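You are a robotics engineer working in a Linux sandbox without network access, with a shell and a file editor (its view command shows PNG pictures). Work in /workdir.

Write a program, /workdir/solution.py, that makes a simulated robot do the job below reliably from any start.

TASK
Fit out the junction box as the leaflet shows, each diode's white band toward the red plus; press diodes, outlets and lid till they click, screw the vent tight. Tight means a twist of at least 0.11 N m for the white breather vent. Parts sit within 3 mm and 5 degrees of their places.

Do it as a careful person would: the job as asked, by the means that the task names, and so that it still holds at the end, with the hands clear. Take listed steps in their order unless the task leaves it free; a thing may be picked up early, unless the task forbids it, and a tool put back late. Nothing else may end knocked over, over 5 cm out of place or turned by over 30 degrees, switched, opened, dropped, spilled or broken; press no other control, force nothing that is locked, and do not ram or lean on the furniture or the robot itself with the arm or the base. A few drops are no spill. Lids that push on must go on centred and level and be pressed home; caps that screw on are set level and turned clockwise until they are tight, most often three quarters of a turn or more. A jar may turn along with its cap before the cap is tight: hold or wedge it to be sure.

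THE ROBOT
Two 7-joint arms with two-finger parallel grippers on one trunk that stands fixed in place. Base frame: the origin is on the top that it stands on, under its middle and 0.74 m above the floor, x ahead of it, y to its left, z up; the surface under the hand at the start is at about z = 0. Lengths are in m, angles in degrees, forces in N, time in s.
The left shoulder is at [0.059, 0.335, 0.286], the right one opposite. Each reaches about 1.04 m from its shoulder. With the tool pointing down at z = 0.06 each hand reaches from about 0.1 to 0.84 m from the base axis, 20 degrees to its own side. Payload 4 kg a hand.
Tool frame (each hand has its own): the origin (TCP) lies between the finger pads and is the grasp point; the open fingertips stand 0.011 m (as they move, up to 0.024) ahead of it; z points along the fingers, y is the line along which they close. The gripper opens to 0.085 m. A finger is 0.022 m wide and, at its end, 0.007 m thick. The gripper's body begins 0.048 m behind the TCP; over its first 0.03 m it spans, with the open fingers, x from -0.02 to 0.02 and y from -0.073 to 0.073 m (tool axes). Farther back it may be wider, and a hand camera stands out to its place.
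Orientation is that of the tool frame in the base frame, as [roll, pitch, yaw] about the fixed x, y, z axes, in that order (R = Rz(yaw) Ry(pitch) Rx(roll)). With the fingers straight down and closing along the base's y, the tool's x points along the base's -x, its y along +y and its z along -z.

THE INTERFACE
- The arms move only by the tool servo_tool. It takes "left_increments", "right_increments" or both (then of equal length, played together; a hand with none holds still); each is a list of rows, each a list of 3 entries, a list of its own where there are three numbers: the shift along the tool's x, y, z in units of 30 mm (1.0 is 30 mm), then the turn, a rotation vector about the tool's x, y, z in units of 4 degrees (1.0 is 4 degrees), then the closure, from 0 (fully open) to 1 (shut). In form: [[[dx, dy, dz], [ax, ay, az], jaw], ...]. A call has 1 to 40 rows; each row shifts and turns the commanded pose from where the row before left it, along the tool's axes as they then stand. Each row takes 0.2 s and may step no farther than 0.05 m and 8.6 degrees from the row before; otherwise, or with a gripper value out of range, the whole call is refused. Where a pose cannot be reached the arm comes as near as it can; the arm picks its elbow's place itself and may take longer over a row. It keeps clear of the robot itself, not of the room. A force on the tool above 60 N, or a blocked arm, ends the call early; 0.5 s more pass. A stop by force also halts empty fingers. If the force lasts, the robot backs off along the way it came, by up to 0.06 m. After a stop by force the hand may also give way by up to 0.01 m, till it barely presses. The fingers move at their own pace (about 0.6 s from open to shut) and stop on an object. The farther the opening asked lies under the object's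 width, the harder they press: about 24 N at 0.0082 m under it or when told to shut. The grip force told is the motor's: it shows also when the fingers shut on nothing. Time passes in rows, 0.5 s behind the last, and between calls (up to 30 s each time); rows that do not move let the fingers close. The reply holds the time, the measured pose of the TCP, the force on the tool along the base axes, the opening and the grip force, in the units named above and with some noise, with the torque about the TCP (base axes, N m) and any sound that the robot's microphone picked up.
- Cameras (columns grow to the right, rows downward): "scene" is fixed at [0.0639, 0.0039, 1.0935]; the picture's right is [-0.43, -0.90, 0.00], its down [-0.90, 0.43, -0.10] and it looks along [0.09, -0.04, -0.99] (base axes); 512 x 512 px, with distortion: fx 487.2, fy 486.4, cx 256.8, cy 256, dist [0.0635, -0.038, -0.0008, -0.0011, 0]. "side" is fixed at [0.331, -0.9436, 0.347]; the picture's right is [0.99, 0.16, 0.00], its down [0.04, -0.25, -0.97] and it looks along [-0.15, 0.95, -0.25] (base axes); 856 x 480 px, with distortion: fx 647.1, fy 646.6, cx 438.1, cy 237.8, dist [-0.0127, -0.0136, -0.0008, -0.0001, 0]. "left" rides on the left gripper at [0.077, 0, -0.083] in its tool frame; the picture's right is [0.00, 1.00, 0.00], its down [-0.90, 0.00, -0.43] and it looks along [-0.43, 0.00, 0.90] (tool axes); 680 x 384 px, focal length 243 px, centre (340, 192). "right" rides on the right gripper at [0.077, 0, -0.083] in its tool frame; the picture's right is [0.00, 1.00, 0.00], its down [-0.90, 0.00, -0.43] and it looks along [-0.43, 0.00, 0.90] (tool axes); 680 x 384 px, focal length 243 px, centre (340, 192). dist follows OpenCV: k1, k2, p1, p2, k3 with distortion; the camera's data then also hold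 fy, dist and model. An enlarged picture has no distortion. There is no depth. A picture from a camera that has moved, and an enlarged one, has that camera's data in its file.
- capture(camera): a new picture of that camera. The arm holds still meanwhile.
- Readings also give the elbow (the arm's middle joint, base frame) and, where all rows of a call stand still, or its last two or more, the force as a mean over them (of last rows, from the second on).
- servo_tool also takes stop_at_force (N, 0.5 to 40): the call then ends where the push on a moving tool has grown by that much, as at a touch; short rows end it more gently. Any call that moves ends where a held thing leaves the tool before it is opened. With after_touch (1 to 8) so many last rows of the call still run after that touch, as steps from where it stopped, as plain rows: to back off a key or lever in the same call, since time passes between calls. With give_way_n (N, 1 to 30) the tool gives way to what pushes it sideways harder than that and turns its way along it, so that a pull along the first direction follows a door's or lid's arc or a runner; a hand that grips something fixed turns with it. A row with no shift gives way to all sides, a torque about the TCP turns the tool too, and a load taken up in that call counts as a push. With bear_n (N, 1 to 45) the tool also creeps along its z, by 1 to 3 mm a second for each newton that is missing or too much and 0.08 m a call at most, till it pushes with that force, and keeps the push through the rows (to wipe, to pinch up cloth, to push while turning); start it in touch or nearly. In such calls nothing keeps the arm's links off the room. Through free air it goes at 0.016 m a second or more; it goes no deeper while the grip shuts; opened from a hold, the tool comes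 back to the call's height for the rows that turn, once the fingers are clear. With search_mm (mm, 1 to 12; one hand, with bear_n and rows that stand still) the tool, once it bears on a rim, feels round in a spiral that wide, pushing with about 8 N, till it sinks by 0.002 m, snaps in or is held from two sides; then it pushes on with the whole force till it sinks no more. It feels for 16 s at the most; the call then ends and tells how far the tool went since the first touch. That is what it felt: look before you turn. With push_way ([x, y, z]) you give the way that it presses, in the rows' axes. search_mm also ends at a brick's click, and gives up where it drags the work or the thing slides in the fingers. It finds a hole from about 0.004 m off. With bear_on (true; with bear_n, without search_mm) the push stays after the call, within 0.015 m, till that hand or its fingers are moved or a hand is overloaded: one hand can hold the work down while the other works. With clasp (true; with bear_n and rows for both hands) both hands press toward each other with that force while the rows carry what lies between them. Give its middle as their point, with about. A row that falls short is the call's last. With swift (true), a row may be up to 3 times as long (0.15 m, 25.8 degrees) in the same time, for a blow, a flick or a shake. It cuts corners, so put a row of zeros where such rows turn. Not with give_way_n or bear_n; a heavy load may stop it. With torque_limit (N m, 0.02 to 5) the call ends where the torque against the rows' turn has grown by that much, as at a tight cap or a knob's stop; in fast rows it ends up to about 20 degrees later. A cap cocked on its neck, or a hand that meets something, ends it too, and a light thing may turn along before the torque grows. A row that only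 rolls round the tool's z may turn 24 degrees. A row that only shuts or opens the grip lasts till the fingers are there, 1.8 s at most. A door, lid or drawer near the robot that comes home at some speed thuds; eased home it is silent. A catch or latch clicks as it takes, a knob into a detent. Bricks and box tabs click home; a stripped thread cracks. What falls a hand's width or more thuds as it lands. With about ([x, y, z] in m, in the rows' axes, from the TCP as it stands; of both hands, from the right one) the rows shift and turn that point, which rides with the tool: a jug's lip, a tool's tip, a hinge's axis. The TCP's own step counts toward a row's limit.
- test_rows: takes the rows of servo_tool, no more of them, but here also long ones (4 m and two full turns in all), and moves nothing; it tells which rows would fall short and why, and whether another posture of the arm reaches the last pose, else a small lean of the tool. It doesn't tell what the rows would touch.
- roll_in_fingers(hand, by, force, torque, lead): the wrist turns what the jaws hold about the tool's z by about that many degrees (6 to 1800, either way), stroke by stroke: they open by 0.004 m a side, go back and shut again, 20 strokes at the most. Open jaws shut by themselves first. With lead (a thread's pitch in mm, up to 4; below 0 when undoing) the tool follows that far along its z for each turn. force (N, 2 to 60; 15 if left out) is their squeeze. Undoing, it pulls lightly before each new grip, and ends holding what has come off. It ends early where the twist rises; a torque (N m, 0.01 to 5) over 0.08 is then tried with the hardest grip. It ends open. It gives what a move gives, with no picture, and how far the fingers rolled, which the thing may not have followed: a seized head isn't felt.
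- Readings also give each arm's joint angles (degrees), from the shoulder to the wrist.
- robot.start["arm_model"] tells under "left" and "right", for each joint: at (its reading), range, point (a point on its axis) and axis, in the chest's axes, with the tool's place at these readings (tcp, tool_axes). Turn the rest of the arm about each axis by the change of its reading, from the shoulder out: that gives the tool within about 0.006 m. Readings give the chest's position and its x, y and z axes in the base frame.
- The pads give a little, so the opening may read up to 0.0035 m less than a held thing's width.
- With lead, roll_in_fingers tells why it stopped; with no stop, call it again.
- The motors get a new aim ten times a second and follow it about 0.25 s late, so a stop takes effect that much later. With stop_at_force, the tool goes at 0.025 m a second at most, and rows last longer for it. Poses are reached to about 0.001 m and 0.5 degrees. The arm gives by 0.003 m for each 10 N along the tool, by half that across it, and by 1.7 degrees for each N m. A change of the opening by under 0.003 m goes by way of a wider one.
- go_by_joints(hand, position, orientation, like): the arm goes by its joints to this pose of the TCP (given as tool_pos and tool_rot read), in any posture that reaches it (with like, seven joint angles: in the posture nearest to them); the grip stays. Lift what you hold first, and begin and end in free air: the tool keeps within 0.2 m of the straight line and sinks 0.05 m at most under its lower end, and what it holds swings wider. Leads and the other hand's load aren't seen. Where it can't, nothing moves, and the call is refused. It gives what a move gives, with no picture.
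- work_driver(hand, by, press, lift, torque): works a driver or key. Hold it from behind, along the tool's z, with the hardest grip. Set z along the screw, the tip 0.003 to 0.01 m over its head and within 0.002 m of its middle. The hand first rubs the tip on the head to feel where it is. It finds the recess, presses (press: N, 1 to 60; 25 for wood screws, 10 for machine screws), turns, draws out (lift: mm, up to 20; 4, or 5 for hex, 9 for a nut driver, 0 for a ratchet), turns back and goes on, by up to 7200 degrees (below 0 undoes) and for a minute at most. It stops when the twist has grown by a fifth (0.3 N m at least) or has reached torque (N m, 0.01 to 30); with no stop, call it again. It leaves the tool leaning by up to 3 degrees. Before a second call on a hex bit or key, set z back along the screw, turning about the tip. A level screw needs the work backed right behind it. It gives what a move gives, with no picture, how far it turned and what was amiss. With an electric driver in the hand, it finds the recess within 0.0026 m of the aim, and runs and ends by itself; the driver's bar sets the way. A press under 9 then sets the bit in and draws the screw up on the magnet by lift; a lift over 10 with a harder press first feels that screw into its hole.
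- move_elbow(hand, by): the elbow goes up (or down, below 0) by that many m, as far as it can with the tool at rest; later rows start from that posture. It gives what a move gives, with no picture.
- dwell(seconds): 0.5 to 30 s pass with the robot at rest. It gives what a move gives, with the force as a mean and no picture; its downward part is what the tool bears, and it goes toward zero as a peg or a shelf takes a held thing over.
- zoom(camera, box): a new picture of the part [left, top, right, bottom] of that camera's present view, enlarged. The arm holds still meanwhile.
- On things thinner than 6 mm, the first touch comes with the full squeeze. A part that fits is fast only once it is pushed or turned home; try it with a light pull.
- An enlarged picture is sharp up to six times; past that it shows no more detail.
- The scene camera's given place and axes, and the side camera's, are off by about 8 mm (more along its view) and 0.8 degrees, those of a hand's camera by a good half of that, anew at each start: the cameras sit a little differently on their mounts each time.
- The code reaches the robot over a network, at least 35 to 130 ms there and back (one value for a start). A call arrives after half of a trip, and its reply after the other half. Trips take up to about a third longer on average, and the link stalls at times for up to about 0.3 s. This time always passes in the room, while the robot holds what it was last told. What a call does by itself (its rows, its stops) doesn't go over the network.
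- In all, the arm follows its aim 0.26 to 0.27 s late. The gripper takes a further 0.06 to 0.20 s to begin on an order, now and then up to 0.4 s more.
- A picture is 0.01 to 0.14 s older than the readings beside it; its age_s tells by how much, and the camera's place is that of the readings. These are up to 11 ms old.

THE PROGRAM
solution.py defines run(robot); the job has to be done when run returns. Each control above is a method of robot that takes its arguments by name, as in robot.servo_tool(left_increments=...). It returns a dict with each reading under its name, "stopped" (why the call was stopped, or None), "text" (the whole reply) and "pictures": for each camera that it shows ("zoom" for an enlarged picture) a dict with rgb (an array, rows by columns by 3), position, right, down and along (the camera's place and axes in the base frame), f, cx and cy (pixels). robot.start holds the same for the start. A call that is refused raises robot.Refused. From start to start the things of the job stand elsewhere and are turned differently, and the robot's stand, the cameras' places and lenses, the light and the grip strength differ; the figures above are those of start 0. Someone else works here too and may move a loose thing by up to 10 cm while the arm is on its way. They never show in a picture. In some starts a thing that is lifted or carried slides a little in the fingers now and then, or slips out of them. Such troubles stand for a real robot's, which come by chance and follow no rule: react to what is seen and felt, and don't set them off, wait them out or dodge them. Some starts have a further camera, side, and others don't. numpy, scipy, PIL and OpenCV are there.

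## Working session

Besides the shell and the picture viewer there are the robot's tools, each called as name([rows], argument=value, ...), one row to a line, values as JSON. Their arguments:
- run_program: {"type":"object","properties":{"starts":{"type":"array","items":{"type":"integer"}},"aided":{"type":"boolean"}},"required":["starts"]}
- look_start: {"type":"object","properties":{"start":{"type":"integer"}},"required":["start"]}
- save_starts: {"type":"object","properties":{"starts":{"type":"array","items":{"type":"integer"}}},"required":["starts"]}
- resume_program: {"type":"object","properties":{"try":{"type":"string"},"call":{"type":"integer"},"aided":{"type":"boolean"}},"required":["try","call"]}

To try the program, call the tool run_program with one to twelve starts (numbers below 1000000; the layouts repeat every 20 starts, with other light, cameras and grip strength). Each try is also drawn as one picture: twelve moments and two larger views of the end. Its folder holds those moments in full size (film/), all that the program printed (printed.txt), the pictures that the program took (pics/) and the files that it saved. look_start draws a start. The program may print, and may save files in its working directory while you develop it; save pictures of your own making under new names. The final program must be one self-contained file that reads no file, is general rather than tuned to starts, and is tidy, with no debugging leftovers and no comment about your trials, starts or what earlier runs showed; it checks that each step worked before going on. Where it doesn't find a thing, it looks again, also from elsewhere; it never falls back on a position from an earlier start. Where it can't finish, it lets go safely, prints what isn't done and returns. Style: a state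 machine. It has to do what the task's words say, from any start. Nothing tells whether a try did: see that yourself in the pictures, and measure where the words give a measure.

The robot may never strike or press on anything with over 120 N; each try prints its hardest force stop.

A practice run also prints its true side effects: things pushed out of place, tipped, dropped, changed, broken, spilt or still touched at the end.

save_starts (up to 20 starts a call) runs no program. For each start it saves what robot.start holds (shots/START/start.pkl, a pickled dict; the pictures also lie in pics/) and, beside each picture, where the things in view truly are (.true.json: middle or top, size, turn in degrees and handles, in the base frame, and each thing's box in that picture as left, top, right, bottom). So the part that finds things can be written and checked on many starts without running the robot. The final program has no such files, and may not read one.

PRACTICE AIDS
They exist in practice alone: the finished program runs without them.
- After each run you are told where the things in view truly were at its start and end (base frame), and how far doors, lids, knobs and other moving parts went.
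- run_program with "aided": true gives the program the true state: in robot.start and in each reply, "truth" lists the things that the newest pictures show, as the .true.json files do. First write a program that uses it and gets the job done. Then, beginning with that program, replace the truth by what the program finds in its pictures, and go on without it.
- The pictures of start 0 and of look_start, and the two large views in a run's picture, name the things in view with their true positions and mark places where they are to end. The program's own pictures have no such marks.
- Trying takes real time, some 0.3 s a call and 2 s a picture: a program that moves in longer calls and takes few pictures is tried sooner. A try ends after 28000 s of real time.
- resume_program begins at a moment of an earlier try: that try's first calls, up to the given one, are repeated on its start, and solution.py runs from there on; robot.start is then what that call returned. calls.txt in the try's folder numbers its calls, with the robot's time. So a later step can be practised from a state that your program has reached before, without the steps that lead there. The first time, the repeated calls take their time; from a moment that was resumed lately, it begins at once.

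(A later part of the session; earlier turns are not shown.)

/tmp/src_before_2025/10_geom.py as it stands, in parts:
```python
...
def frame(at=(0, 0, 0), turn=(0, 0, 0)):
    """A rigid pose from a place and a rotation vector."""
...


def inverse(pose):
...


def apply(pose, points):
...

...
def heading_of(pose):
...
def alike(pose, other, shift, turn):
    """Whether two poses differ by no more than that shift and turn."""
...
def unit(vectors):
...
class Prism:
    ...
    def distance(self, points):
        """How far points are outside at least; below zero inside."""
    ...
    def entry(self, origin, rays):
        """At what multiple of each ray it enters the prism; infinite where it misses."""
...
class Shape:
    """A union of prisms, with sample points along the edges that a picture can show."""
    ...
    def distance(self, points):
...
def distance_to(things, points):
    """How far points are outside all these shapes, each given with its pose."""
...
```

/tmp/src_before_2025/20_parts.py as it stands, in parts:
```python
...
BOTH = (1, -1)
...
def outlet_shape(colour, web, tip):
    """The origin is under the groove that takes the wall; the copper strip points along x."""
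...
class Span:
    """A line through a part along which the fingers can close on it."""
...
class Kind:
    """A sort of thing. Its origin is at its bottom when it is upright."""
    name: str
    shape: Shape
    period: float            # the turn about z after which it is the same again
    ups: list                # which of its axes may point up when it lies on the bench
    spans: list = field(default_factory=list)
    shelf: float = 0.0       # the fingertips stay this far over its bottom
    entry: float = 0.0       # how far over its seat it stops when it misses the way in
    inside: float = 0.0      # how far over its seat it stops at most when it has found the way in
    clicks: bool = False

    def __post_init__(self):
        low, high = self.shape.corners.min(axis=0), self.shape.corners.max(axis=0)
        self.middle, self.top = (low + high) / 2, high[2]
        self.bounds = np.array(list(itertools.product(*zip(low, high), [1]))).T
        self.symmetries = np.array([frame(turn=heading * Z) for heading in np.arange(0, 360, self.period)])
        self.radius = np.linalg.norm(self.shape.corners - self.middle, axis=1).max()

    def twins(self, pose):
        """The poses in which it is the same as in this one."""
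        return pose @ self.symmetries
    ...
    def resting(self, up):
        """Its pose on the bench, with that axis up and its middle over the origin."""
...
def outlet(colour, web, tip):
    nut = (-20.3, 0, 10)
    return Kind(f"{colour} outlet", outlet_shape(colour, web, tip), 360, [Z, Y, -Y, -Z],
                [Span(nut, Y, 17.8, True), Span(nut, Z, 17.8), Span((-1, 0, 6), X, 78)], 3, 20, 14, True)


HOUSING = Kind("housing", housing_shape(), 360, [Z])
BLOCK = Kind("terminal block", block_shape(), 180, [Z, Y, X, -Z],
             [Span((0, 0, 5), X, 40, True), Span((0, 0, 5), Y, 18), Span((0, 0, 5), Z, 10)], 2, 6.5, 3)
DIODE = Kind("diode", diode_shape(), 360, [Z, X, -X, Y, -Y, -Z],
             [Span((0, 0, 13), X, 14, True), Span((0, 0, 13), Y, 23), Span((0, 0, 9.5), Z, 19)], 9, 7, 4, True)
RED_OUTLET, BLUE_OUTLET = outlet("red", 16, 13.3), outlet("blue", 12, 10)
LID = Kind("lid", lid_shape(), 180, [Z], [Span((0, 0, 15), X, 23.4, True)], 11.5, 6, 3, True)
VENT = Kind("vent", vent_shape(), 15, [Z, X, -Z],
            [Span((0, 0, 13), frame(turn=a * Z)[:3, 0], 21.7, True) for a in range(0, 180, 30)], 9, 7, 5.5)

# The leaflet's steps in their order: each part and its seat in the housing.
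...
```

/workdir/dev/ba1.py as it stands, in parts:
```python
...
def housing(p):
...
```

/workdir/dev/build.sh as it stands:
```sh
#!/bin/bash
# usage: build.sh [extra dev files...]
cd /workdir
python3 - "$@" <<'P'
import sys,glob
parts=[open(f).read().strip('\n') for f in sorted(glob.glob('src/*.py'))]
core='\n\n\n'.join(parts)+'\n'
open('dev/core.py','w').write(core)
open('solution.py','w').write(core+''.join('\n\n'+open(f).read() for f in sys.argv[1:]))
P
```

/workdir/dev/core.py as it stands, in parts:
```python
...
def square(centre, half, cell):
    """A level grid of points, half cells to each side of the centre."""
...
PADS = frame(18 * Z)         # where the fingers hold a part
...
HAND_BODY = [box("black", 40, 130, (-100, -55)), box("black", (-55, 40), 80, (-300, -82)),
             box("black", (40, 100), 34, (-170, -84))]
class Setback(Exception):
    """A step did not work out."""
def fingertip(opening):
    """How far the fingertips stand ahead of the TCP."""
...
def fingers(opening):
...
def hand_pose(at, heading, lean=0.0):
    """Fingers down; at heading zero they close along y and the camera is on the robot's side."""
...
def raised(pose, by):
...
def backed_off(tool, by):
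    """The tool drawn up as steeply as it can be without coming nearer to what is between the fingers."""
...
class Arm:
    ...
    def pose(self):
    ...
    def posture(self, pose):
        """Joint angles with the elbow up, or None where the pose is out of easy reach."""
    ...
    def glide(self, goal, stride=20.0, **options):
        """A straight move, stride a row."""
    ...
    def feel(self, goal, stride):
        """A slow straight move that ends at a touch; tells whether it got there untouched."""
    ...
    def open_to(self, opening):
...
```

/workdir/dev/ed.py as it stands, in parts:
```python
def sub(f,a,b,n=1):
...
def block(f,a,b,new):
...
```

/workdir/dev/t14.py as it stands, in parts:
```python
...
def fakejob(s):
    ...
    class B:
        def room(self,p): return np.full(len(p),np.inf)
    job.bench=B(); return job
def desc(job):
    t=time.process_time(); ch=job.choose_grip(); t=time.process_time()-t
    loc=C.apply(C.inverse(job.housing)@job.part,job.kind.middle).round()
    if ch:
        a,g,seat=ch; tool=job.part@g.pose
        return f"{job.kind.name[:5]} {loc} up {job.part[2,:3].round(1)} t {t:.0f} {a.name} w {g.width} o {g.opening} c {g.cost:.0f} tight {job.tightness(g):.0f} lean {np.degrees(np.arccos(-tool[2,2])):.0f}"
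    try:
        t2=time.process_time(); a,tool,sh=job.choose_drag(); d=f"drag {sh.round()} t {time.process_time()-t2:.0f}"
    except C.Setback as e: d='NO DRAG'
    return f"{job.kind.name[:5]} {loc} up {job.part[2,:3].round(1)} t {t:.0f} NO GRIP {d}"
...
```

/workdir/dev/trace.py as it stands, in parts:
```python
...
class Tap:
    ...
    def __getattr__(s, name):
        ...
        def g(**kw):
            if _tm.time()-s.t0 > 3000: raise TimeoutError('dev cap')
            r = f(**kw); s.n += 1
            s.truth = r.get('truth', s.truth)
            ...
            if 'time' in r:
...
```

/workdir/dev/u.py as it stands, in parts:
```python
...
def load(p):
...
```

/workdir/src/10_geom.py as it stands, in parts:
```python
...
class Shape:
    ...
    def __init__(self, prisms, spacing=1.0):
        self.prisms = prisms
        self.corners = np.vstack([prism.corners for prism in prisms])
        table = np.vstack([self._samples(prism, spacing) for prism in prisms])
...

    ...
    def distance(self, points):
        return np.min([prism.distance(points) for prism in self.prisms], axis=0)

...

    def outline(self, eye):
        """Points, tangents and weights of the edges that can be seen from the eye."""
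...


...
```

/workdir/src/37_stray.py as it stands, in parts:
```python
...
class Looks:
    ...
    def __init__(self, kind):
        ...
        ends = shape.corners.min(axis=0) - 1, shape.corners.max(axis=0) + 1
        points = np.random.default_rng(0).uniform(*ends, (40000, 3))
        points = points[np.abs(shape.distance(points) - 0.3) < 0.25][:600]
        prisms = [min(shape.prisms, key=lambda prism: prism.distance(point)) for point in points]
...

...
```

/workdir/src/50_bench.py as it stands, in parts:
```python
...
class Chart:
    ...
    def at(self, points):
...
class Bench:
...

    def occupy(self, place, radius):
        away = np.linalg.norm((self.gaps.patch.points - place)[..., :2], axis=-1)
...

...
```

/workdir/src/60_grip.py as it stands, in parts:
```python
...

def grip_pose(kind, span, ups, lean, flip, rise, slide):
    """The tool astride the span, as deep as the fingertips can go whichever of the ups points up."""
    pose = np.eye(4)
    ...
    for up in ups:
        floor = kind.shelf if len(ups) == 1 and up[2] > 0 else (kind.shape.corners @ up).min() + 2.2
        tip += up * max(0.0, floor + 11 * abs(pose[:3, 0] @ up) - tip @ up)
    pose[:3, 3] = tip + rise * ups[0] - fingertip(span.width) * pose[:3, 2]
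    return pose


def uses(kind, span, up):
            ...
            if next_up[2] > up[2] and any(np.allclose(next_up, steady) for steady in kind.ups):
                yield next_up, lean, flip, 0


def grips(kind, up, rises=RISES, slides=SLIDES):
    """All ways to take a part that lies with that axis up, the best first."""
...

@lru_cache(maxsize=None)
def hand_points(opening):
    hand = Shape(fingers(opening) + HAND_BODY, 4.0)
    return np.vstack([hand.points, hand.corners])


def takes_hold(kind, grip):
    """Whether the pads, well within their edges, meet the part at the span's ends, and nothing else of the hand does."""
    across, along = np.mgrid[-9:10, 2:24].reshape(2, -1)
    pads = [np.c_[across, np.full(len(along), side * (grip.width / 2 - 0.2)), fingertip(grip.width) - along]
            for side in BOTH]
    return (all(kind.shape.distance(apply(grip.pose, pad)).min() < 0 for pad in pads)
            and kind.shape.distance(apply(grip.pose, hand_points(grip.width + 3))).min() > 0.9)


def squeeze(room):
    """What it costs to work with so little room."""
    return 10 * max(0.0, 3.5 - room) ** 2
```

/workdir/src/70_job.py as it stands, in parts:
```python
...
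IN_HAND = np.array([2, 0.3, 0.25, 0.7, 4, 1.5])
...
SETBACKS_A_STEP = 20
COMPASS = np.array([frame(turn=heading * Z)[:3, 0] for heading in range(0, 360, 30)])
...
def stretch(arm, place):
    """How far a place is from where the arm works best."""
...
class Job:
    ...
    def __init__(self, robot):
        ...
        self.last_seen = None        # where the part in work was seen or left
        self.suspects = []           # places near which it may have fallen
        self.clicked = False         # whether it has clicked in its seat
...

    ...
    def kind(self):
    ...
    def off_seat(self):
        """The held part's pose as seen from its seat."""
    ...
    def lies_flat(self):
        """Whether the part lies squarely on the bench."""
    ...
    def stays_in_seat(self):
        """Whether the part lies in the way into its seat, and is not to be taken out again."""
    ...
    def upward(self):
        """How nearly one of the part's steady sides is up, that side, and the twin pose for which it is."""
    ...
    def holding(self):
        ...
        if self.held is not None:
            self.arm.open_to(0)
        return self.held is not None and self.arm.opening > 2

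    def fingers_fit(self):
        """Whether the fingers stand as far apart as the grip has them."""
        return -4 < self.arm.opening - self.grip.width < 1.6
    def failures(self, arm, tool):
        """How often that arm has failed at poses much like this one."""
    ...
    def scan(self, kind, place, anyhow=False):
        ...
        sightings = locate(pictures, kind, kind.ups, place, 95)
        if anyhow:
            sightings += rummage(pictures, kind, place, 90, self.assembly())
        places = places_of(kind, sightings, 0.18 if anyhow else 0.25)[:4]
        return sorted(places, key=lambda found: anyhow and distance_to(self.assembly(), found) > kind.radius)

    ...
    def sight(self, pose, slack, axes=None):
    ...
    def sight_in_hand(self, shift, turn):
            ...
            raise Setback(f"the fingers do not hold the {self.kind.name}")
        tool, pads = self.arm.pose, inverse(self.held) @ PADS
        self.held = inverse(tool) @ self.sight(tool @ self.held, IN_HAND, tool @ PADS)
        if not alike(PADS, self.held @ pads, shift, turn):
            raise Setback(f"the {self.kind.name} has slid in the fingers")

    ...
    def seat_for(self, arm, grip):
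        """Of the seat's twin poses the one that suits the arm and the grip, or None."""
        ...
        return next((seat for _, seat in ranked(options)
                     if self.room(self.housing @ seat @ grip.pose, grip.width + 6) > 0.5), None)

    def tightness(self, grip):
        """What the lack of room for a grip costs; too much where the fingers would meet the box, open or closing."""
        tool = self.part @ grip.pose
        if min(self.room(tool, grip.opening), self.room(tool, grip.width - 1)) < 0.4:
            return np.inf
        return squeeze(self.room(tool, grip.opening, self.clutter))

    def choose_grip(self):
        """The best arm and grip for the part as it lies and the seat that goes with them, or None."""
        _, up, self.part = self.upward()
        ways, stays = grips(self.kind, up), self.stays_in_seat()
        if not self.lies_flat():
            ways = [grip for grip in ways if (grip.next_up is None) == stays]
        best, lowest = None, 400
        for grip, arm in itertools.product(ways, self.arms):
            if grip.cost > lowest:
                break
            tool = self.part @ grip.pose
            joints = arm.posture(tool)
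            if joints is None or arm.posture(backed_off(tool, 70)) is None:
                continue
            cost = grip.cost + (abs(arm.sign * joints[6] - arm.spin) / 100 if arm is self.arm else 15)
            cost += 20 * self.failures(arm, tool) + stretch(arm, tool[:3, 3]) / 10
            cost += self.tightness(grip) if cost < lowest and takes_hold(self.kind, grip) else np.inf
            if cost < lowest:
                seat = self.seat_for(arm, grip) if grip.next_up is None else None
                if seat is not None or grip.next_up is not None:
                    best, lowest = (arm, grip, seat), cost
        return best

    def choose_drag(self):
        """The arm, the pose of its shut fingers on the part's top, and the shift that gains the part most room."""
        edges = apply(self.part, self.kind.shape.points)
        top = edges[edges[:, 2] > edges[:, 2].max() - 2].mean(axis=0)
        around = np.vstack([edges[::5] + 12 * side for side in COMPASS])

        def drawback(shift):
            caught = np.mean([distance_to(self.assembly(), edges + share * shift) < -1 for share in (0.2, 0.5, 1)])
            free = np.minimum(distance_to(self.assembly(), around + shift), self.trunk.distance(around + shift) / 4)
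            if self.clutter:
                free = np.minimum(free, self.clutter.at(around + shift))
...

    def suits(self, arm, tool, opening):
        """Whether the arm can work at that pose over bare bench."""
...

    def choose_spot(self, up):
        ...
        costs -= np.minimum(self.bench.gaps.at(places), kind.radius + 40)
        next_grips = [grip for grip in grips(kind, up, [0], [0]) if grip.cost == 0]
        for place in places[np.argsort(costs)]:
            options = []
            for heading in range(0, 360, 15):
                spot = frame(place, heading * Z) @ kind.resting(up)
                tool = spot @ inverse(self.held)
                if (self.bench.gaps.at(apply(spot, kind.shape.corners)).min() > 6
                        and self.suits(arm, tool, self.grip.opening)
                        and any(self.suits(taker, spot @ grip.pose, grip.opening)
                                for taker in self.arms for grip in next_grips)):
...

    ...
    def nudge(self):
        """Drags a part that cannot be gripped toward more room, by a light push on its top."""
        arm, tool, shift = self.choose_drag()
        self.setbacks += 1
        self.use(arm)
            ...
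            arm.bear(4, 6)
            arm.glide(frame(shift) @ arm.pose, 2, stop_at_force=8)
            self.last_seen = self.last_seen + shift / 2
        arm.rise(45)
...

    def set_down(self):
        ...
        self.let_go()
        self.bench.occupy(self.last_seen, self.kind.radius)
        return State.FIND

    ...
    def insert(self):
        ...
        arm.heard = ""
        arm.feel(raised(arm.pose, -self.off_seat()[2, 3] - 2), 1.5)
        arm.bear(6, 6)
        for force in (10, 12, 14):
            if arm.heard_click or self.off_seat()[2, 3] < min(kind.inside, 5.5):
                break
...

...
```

View /workdir/view/a.png

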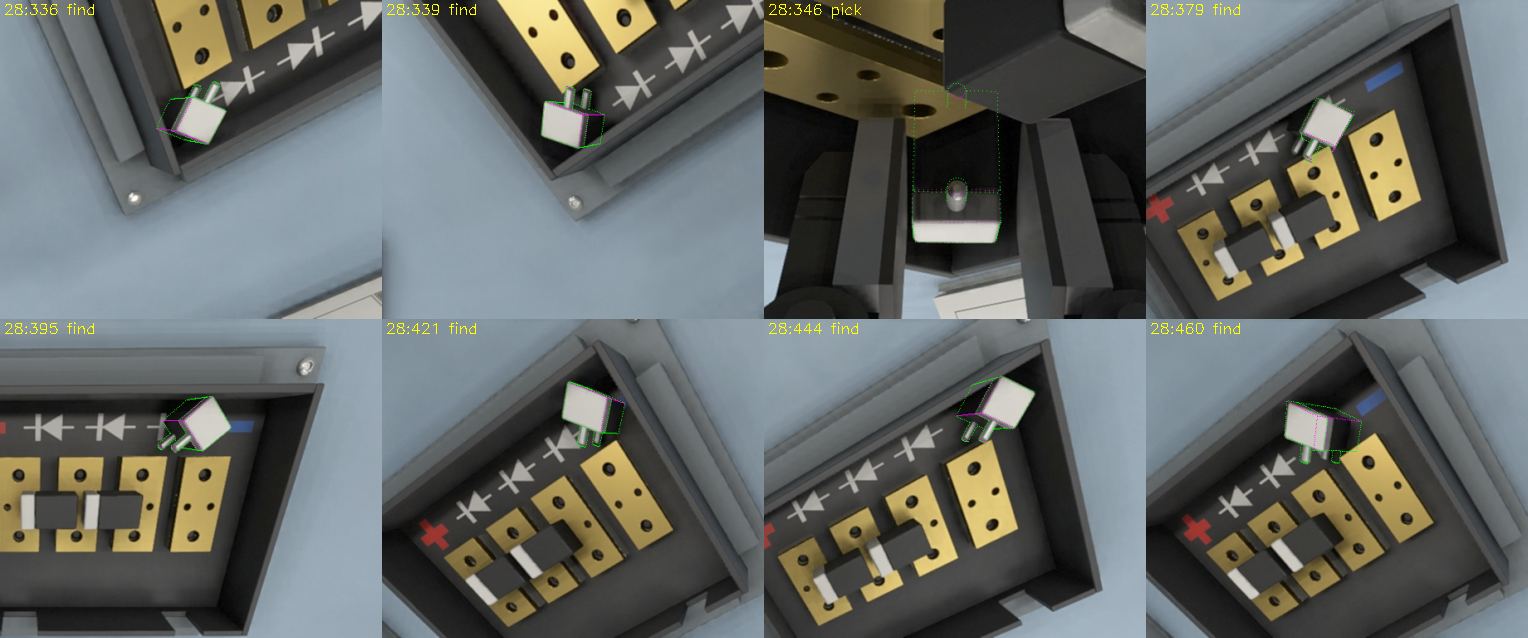

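```bash
cd /workdir && cat > /tmp/e.py <<'E'
from ed import *
J='70_job.py'
# ---- faster distances
sub('10_geom.py','''        self.prisms = prisms
''','''        self.prisms, self.solids = prisms, [prism for prism in prisms if not prism.flat]
        self.normals = np.vstack([prism.normals for prism in self.solids])
        self.offsets = np.concatenate([prism.offsets for prism in self.solids])
        self.splits = np.cumsum([len(prism.offsets) for prism in self.solids[:-1]])
''')
block('10_geom.py','''        return np.min([prism.distance(points) for prism in self.prisms]''','''    def outline''','''        heights = self.normals @ points.reshape(-1, 3).T - self.offsets[:, None]
        return np.min([faces.max(axis=0) for faces in np.split(heights, self.splits)], axis=0)

    def hides(self, eye, points):
        return np.any([prism.entry(eye, points - eye) < 1 for prism in self.solids], axis=0)

''')
sub('37_stray.py',"points = points[np.abs(shape.distance(points) - 0.3) < 0.25][:600]","points = np.vstack([some[np.abs(shape.distance(some) - 0.3) < 0.25] for some in points])[:600]")
sub('37_stray.py',"(40000, 3))","(10, 4000, 3))")
# ---- outlets
sub('20_parts.py','''    shelf: float = 0.0       # the fingertips stay this far over its bottom
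''','''    shelf: float = 0.0       # to fit it, the fingertips stay this far over its bottom
''')
sub('20_parts.py','''    clicks: bool = False
''','''    clicks: bool = False
    halt: float = 0.0        # how far over its seat the fingers have to let it go
    tilt: float = 0.0        # from what tilt it settles by itself when it is turned over
''')
block('20_parts.py','''    return Kind(f"{colour} outlet"''','''HOUSING = ''','''    spans = [Span((0, 0, 19), Y, 22, True), Span(nut, Y, 17.8), Span(nut, Z, 17.8), Span((-1, 0, 6), X, 78)]
    return Kind(f"{colour} outlet", outlet_shape(colour, web, tip), 360, [Z, Y, -Y, -Z], spans,
                shelf=12, entry=20, inside=14, clicks=True, halt=9, tilt=26)


''')
sub('20_parts.py',"Span((0, 0, 5), Z, 10)], 2, 6.5, 3)","Span((0, 0, 5), Z, 10)],\n             shelf=2, entry=6.5, inside=3)")
sub('20_parts.py',"Span((0, 0, 9.5), Z, 19)], 9, 7, 4, True)","Span((0, 0, 9.5), Z, 19)],\n             shelf=9, entry=7, inside=4, clicks=True)")
sub('20_parts.py',"[Span((0, 0, 15), X, 23.4, True)], 11.5, 6, 3, True)","[Span((0, 0, 18.5), X, 23.4, True)],\n           shelf=11.5, entry=6, inside=3, clicks=True)")
sub('20_parts.py',"for a in range(0, 180, 30)], 9, 7, 5.5)","for a in range(0, 180, 30)],\n            shelf=9, entry=7, inside=5.5)")
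G='60_grip.py'
sub(G,"def grip_pose(kind, span, ups, lean, flip, rise, slide):","def grip_pose(kind, span, ups, floor, lean, flip, rise, slide):")
sub(G,'''as deep as the fingertips can go whichever of the ups points up."""''','''its fingertips floor over the part's bottom whichever of the ups points up."""''')
block(G,"        floor = kind.shelf if","    pose[:3, 3] = tip",'''        tip += up * max(0.0, (kind.shape.corners @ up).min() + floor + 11 * abs(pose[:3, 0] @ up) - tip @ up)
''')
sub(G,"grip_pose(kind, span, ups, lean,","grip_pose(kind, span, ups, kind.shelf if next_up is None else 2.2, lean,")
sub(G,"                yield next_up, lean, flip, 0","                yield unit(next_up + np.tan(np.radians(kind.tilt)) * up), lean * (1 - kind.tilt / 90), flip, 0")
block(G,'''@lru_cache''','''def squeeze''','''@lru_cache(maxsize=None)
def hand_points(opening):
    hand = Shape(fingers(opening) + HAND_BODY, 4.0)
    return np.vstack([hand.points, hand.corners])


@lru_cache(maxsize=None)
def tip_corners(opening):
    corners = np.vstack([link.corners for link in fingers(opening)])
    return corners[corners[:, 2] > fingertip(opening) - 10]


def scantness(kind, grip):
    """What it costs that the pads meet the part near their edges; too much if the hand meets it elsewhere."""
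    across, along = np.mgrid[-10:11, 1:24].reshape(2, -1)
    margins, overlaps = np.minimum(along, 11 - np.abs(across)), []
    for side in BOTH:
        pad = np.c_[across, np.full(len(along), side * (grip.width / 2 - 0.2)), fingertip(grip.width) - along]
        overlaps.append(margins[kind.shape.distance(apply(grip.pose, pad)) < 0].max(initial=0))
    if not min(overlaps) or kind.shape.distance(apply(grip.pose, hand_points(grip.width + 3))).min() < 0.9:
        return np.inf
    return 12 * max(0, 4 - min(overlaps)) ** 2


''')
block(J,'''    def tightness(''','''    def suits(''','''    def tightness(self, grip):
        """What the lack of room for a grip costs; too much where the fingers would meet the box, open or closing."""
        tool = self.part @ grip.pose
        closing = self.room(tool, grip.width - 1)
        if closing < 0.4 or self.room(tool, grip.opening) < 0.4:
            return np.inf
        return squeeze(min(closing, self.room(tool, grip.opening, self.clutter)))

    def awkwardness(self, arm, tool):
        """What it costs to take a part with that arm and pose."""
        joints = arm.posture(tool)
        if joints is None or arm.posture(backed_off(tool, 70)) is None:
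            return np.inf
        change = abs(arm.sign * joints[6] - arm.spin) / 100 if arm is self.arm else 15
        return change + 20 * self.failures(arm, tool) + stretch(arm, tool[:3, 3]) / 10

    def choose_grip(self):
        """The best arm and grip for the part as it lies and the seat that goes with them, or None."""
        _, up, self.part = self.upward()
        ways, stays, assembly = grips(self.kind, up), self.stays_in_seat(), self.assembly()
        if not self.lies_flat():
            ways = [grip for grip in ways if (grip.next_up is None) == stays]
        best, lowest = None, 400
        for grip in itertools.takewhile(lambda way: way.cost < lowest, ways):
            tool = self.part @ grip.pose
            if distance_to(assembly[:1], apply(tool, tip_corners(grip.opening))).min() < 0.4:
                continue
            for arm in self.arms:
                cost = grip.cost + scantness(self.kind, grip)
                cost += self.awkwardness(arm, tool) if cost < lowest else 0
                cost += self.tightness(grip) if cost < lowest else 0
                seat = self.seat_for(arm, grip) if cost < lowest and grip.next_up is None else None
                if cost < lowest and (seat is not None or grip.next_up is not None):
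                    best, lowest = (arm, grip, seat), cost
        return best

    def choose_drag(self):
        """The part's top, and the stages of a level motion that squares it to the box and gains it most room."""
        edges = apply(self.part, self.kind.shape.points)
        top = edges[edges[:, 2] > edges[:, 2].max() - 2].mean(axis=0)
        around = np.vstack([edges[::5] + 12 * side for side in COMPASS])
        axis = min((inverse(self.housing) @ self.part)[:3, :3].T, key=lambda column: abs(column[2]))
        turn = 45 - (np.degrees(np.arctan2(axis[1], axis[0])) + 45) % 90

        def stages(shift):
            return [frame(top + share * shift, share * turn * Z) @ frame(-top) for share in (0, 0.2, 0.5, 1)]

        def drawback(shift):
            caught = np.mean([distance_to(self.assembly(), apply(stage, edges)) < -1 for stage in stages(shift)])
            beside = apply(stages(shift)[-1], around)
            rooms = [distance_to(self.assembly(), beside), self.trunk.distance(beside) / 4]
            room = np.min(rooms + [self.clutter.at(beside)] if self.clutter else rooms, axis=0).clip(max=8).mean()
            repeats = sum(shift @ other > 300 for other in self.drags)
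            return 300 * caught - 5 * room + 8 * repeats + np.linalg.norm(top + shift - self.box_middle) / 5

        self.drags.append(min(22 * COMPASS @ self.housing[:3, :3].T, key=drawback))
        return top, stages(self.drags[-1])

    def choose_touch(self, top, stages):
        """The arm, and the pose of its shut fingers on the part's top, that have room through these stages."""
        options = []
        for heading, offset in itertools.product(range(0, 360, 30), square(0, 2, 3).reshape(-1, 3)):
            tool = hand_pose(top + offset + fingertip(0) * Z, heading_of(self.housing) + heading)
            room = min(self.room(stage @ tool, 0) for stage in stages)
            for arm in self.arms if room > 0.8 else []:
                awkward = max(self.awkwardness(arm, stage @ tool) for stage in (stages[0], stages[-1]))
                options.append((squeeze(room) + offset @ offset + awkward, arm, tool))
        cost, arm, tool = min(options, key=lambda option: option[0], default=(np.inf, None, None))
        if cost == np.inf:
            self.setbacks += SETBACKS_A_STEP // 4
            raise Setback(f"the fingers cannot get at the {self.kind.name}")
        return arm, tool

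''')
sub(J,"        arm, tool, shift = self.choose_drag()\n","        top, stages = self.choose_drag()\n        arm, tool = self.choose_touch(top, stages)\n")
sub(J,"arm.glide(frame(shift) @ arm.pose, 2, stop_at_force=8)","arm.glide(stages[-1] @ arm.pose, 2, stop_at_force=8)")
sub(J,"self.last_seen = self.last_seen + shift / 2","self.last_seen = apply(stages[-2], self.last_seen)")
sub(J,"if self.room(self.housing @ seat @ grip.pose, grip.width + 6) > 0.5), None)","if self.room(raised(self.housing @ seat @ grip.pose, self.kind.halt), grip.width + 6) > 0.5), None)")
# ---- spots
sub(J,"        next_grips = [grip for grip in grips(kind, up, [0], [0]) if grip.cost == 0]\n","""        costs += sum(1000 * (np.linalg.norm(places - other, axis=1) < 2 * kind.radius + 30) for other in self.laid)
        steady = max(kind.ups, key=lambda axis: axis @ up)
        next_grips = [kind.resting(steady) @ grip.pose for grip in grips(kind, steady, [0], [0]) if grip.cost == 0]
""")
sub(J,"next_grips = [kind.resting(steady) @ grip.pose for grip in","next_grips = [grip for grip in")
sub(J,"                spot = frame(place, heading * Z) @ kind.resting(up)\n","                spot, settled = (frame(place, heading * Z) @ kind.resting(axis) for axis in (up, steady))\n")
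sub(J,"self.suits(taker, spot @ grip.pose","self.suits(taker, settled @ grip.pose")
sub(J,"        self.bench.occupy(self.last_seen, self.kind.radius)\n","        self.laid = self.laid[-1:] + [self.last_seen]\n")
sub(J,'''        self.suspects = []  ''','''        self.laid = []               # where parts were last set down
        self.suspects = []  ''')
block('50_bench.py','    def occupy','    def room','')
# ---- scan order, slide, insert, press
sub(J,"return sorted(places, key=lambda found: anyhow and distance_to(self.assembly(), found) > kind.radius)","""if anyhow:
            places.sort(key=lambda found: any(np.abs(apply(inverse(self.housing), found)[:2]) > (55, 70)))
        return places""")
block(J,'''        tool, pads = self.arm.pose''','''            raise Setback(f"the {self.kind.name} has slid''','''        tool, before = self.arm.pose, self.held
        self.held = inverse(tool) @ self.sight(tool @ before, IN_HAND, tool @ PADS)
        if not (alike(PADS, self.held @ inverse(before) @ PADS, shift, turn) and alike(before, self.held, shift + 0.8, turn)):
''')
sub(J,"self.off_seat()[2, 3] < min(kind.inside, 5.5)","self.off_seat()[2, 3] < kind.inside")
sub(J,'''        arm.feel(raised(arm.pose, -self.off_seat()[2, 3] - 2), 1.5)
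''','''        arm.feel(raised(arm.pose, kind.halt - self.off_seat()[2, 3] - 2), 1.5)
''')
sub(J,'''        arm.open_to(0)
        arm.feel(raised(top, arm.pose''','''        arm.open_to(0)
        if arm.opening > 3:
            arm.open_to(60)
            raise Setback(f"the {kind.name} stands out of its seat")
        arm.feel(raised(top, arm.pose''')
sub('/workdir/dev/t14.py','a,tool,sh=job.choose_drag(); d=f"drag {sh.round()}','top,st=job.choose_drag(); a,tool=job.choose_touch(top,st); d=f"drag {job.drags[-1].round()} {C.heading_of(st[-1]):.0f}')
sub('/workdir/dev/t14.py','tight {job','scant {C.scantness(job.kind,g)} next {g.next_up if g.next_up is None else g.next_up.round(1)} tight {job')
E
PYTHONPATH=/workdir/dev python3 /tmp/e.py; dev/build.sh; cd dev; cat > q.py <<'E'
from t14 import *
for run,n in (('021_start23',406),('021_start23',473),('021_start23',522),('021_start31',738),('021_start31',761),('021_start27',None),('021_start28',339),('021_start28',395)):
    S=pickle.load(open(f'../runs/{run}/snaps.pkl','rb')); s=S[n or max(k for k in S if S[k]['state'] in('nudge','recover'))]; job=fakejob(s); job.part=s['part']; print(run,n,desc(job),flush=True)
    if job.drags:
        job.drags=[]; top,st=job.choose_drag(); job.part=st[-1]@job.part; print('   then',desc(job))
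E
OMP_NUM_THREADS=1 python3 q.py
```

```text
021_start23 406 blue  [-158. -158.   10.] up [ 0. -0.  1.] t 0 left w 22 o 34 c 12 scant 0 next None tight 0 lean 13
021_start23 473 blue  [-150.  -38.   10.] up [ 0. -0. -1.] t 1 right w 78 o 85.0 c 4 scant 0 next [ 0.   0.9 -0.4] tight 0 lean 36
021_start23 522 blue  [-201.  275.   11.] up [ 0.1  1.  -0. ] t 0 right w 78 o 85.0 c 10 scant 0 next [0.  0.4 0.9] tight 0 lean 29
021_start31 738 red o [-77. -31.  14.] up [ 0.2 -0.9 -0.4] t 1 left w 17.8 o 29.8 c 72 scant 0 next [-0. -1. -0.] tight 0 lean 21
021_start31 761 red o [ -83. -154.   11.] up [ 0.1 -1.   0. ] t 0 right w 78 o 85.0 c 2 scant 0 next [-0.  -0.4  0.9] tight 0 lean 28
021_start27 None red o [-285.   49.   10.] up [0. 0. 1.] t 1 left w 22 o 34 c 24 scant 0 next None tight 0 lean 23
021_start28 339 diode [ 34. -47.  22.] up [ 0.  1. -0.] t 2 right w 14 o 17.0 c 230 scant 48 next [0. 1. 0.] tight 93 lean 34
021_start28 395 diode [ 36. -28.  21.] up [0. 1. 0.] t 4 NO GRIP drag [-11.  19.   0.] -42 t 1
   then diode [27. -8. 21.] up [0. 1. 0.] t 2 left w 19 o 31 c 110 scant 0 next [0. 1. 0.] tight 1 lean 1
```

```bash
cd /workdir && sed -i 's/return 300 \* caught/return 1000 * caught/' src/70_job.py && sed -i 's/> 3000: raise/> 3600: raise/' dev/trace.py && dev/build.sh dev/trace.py dev/watch.py dev/e7.py && df -h /workdir | tail -1
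```

```text
/dev/vda        252G  5.0G   77G   7% /
```

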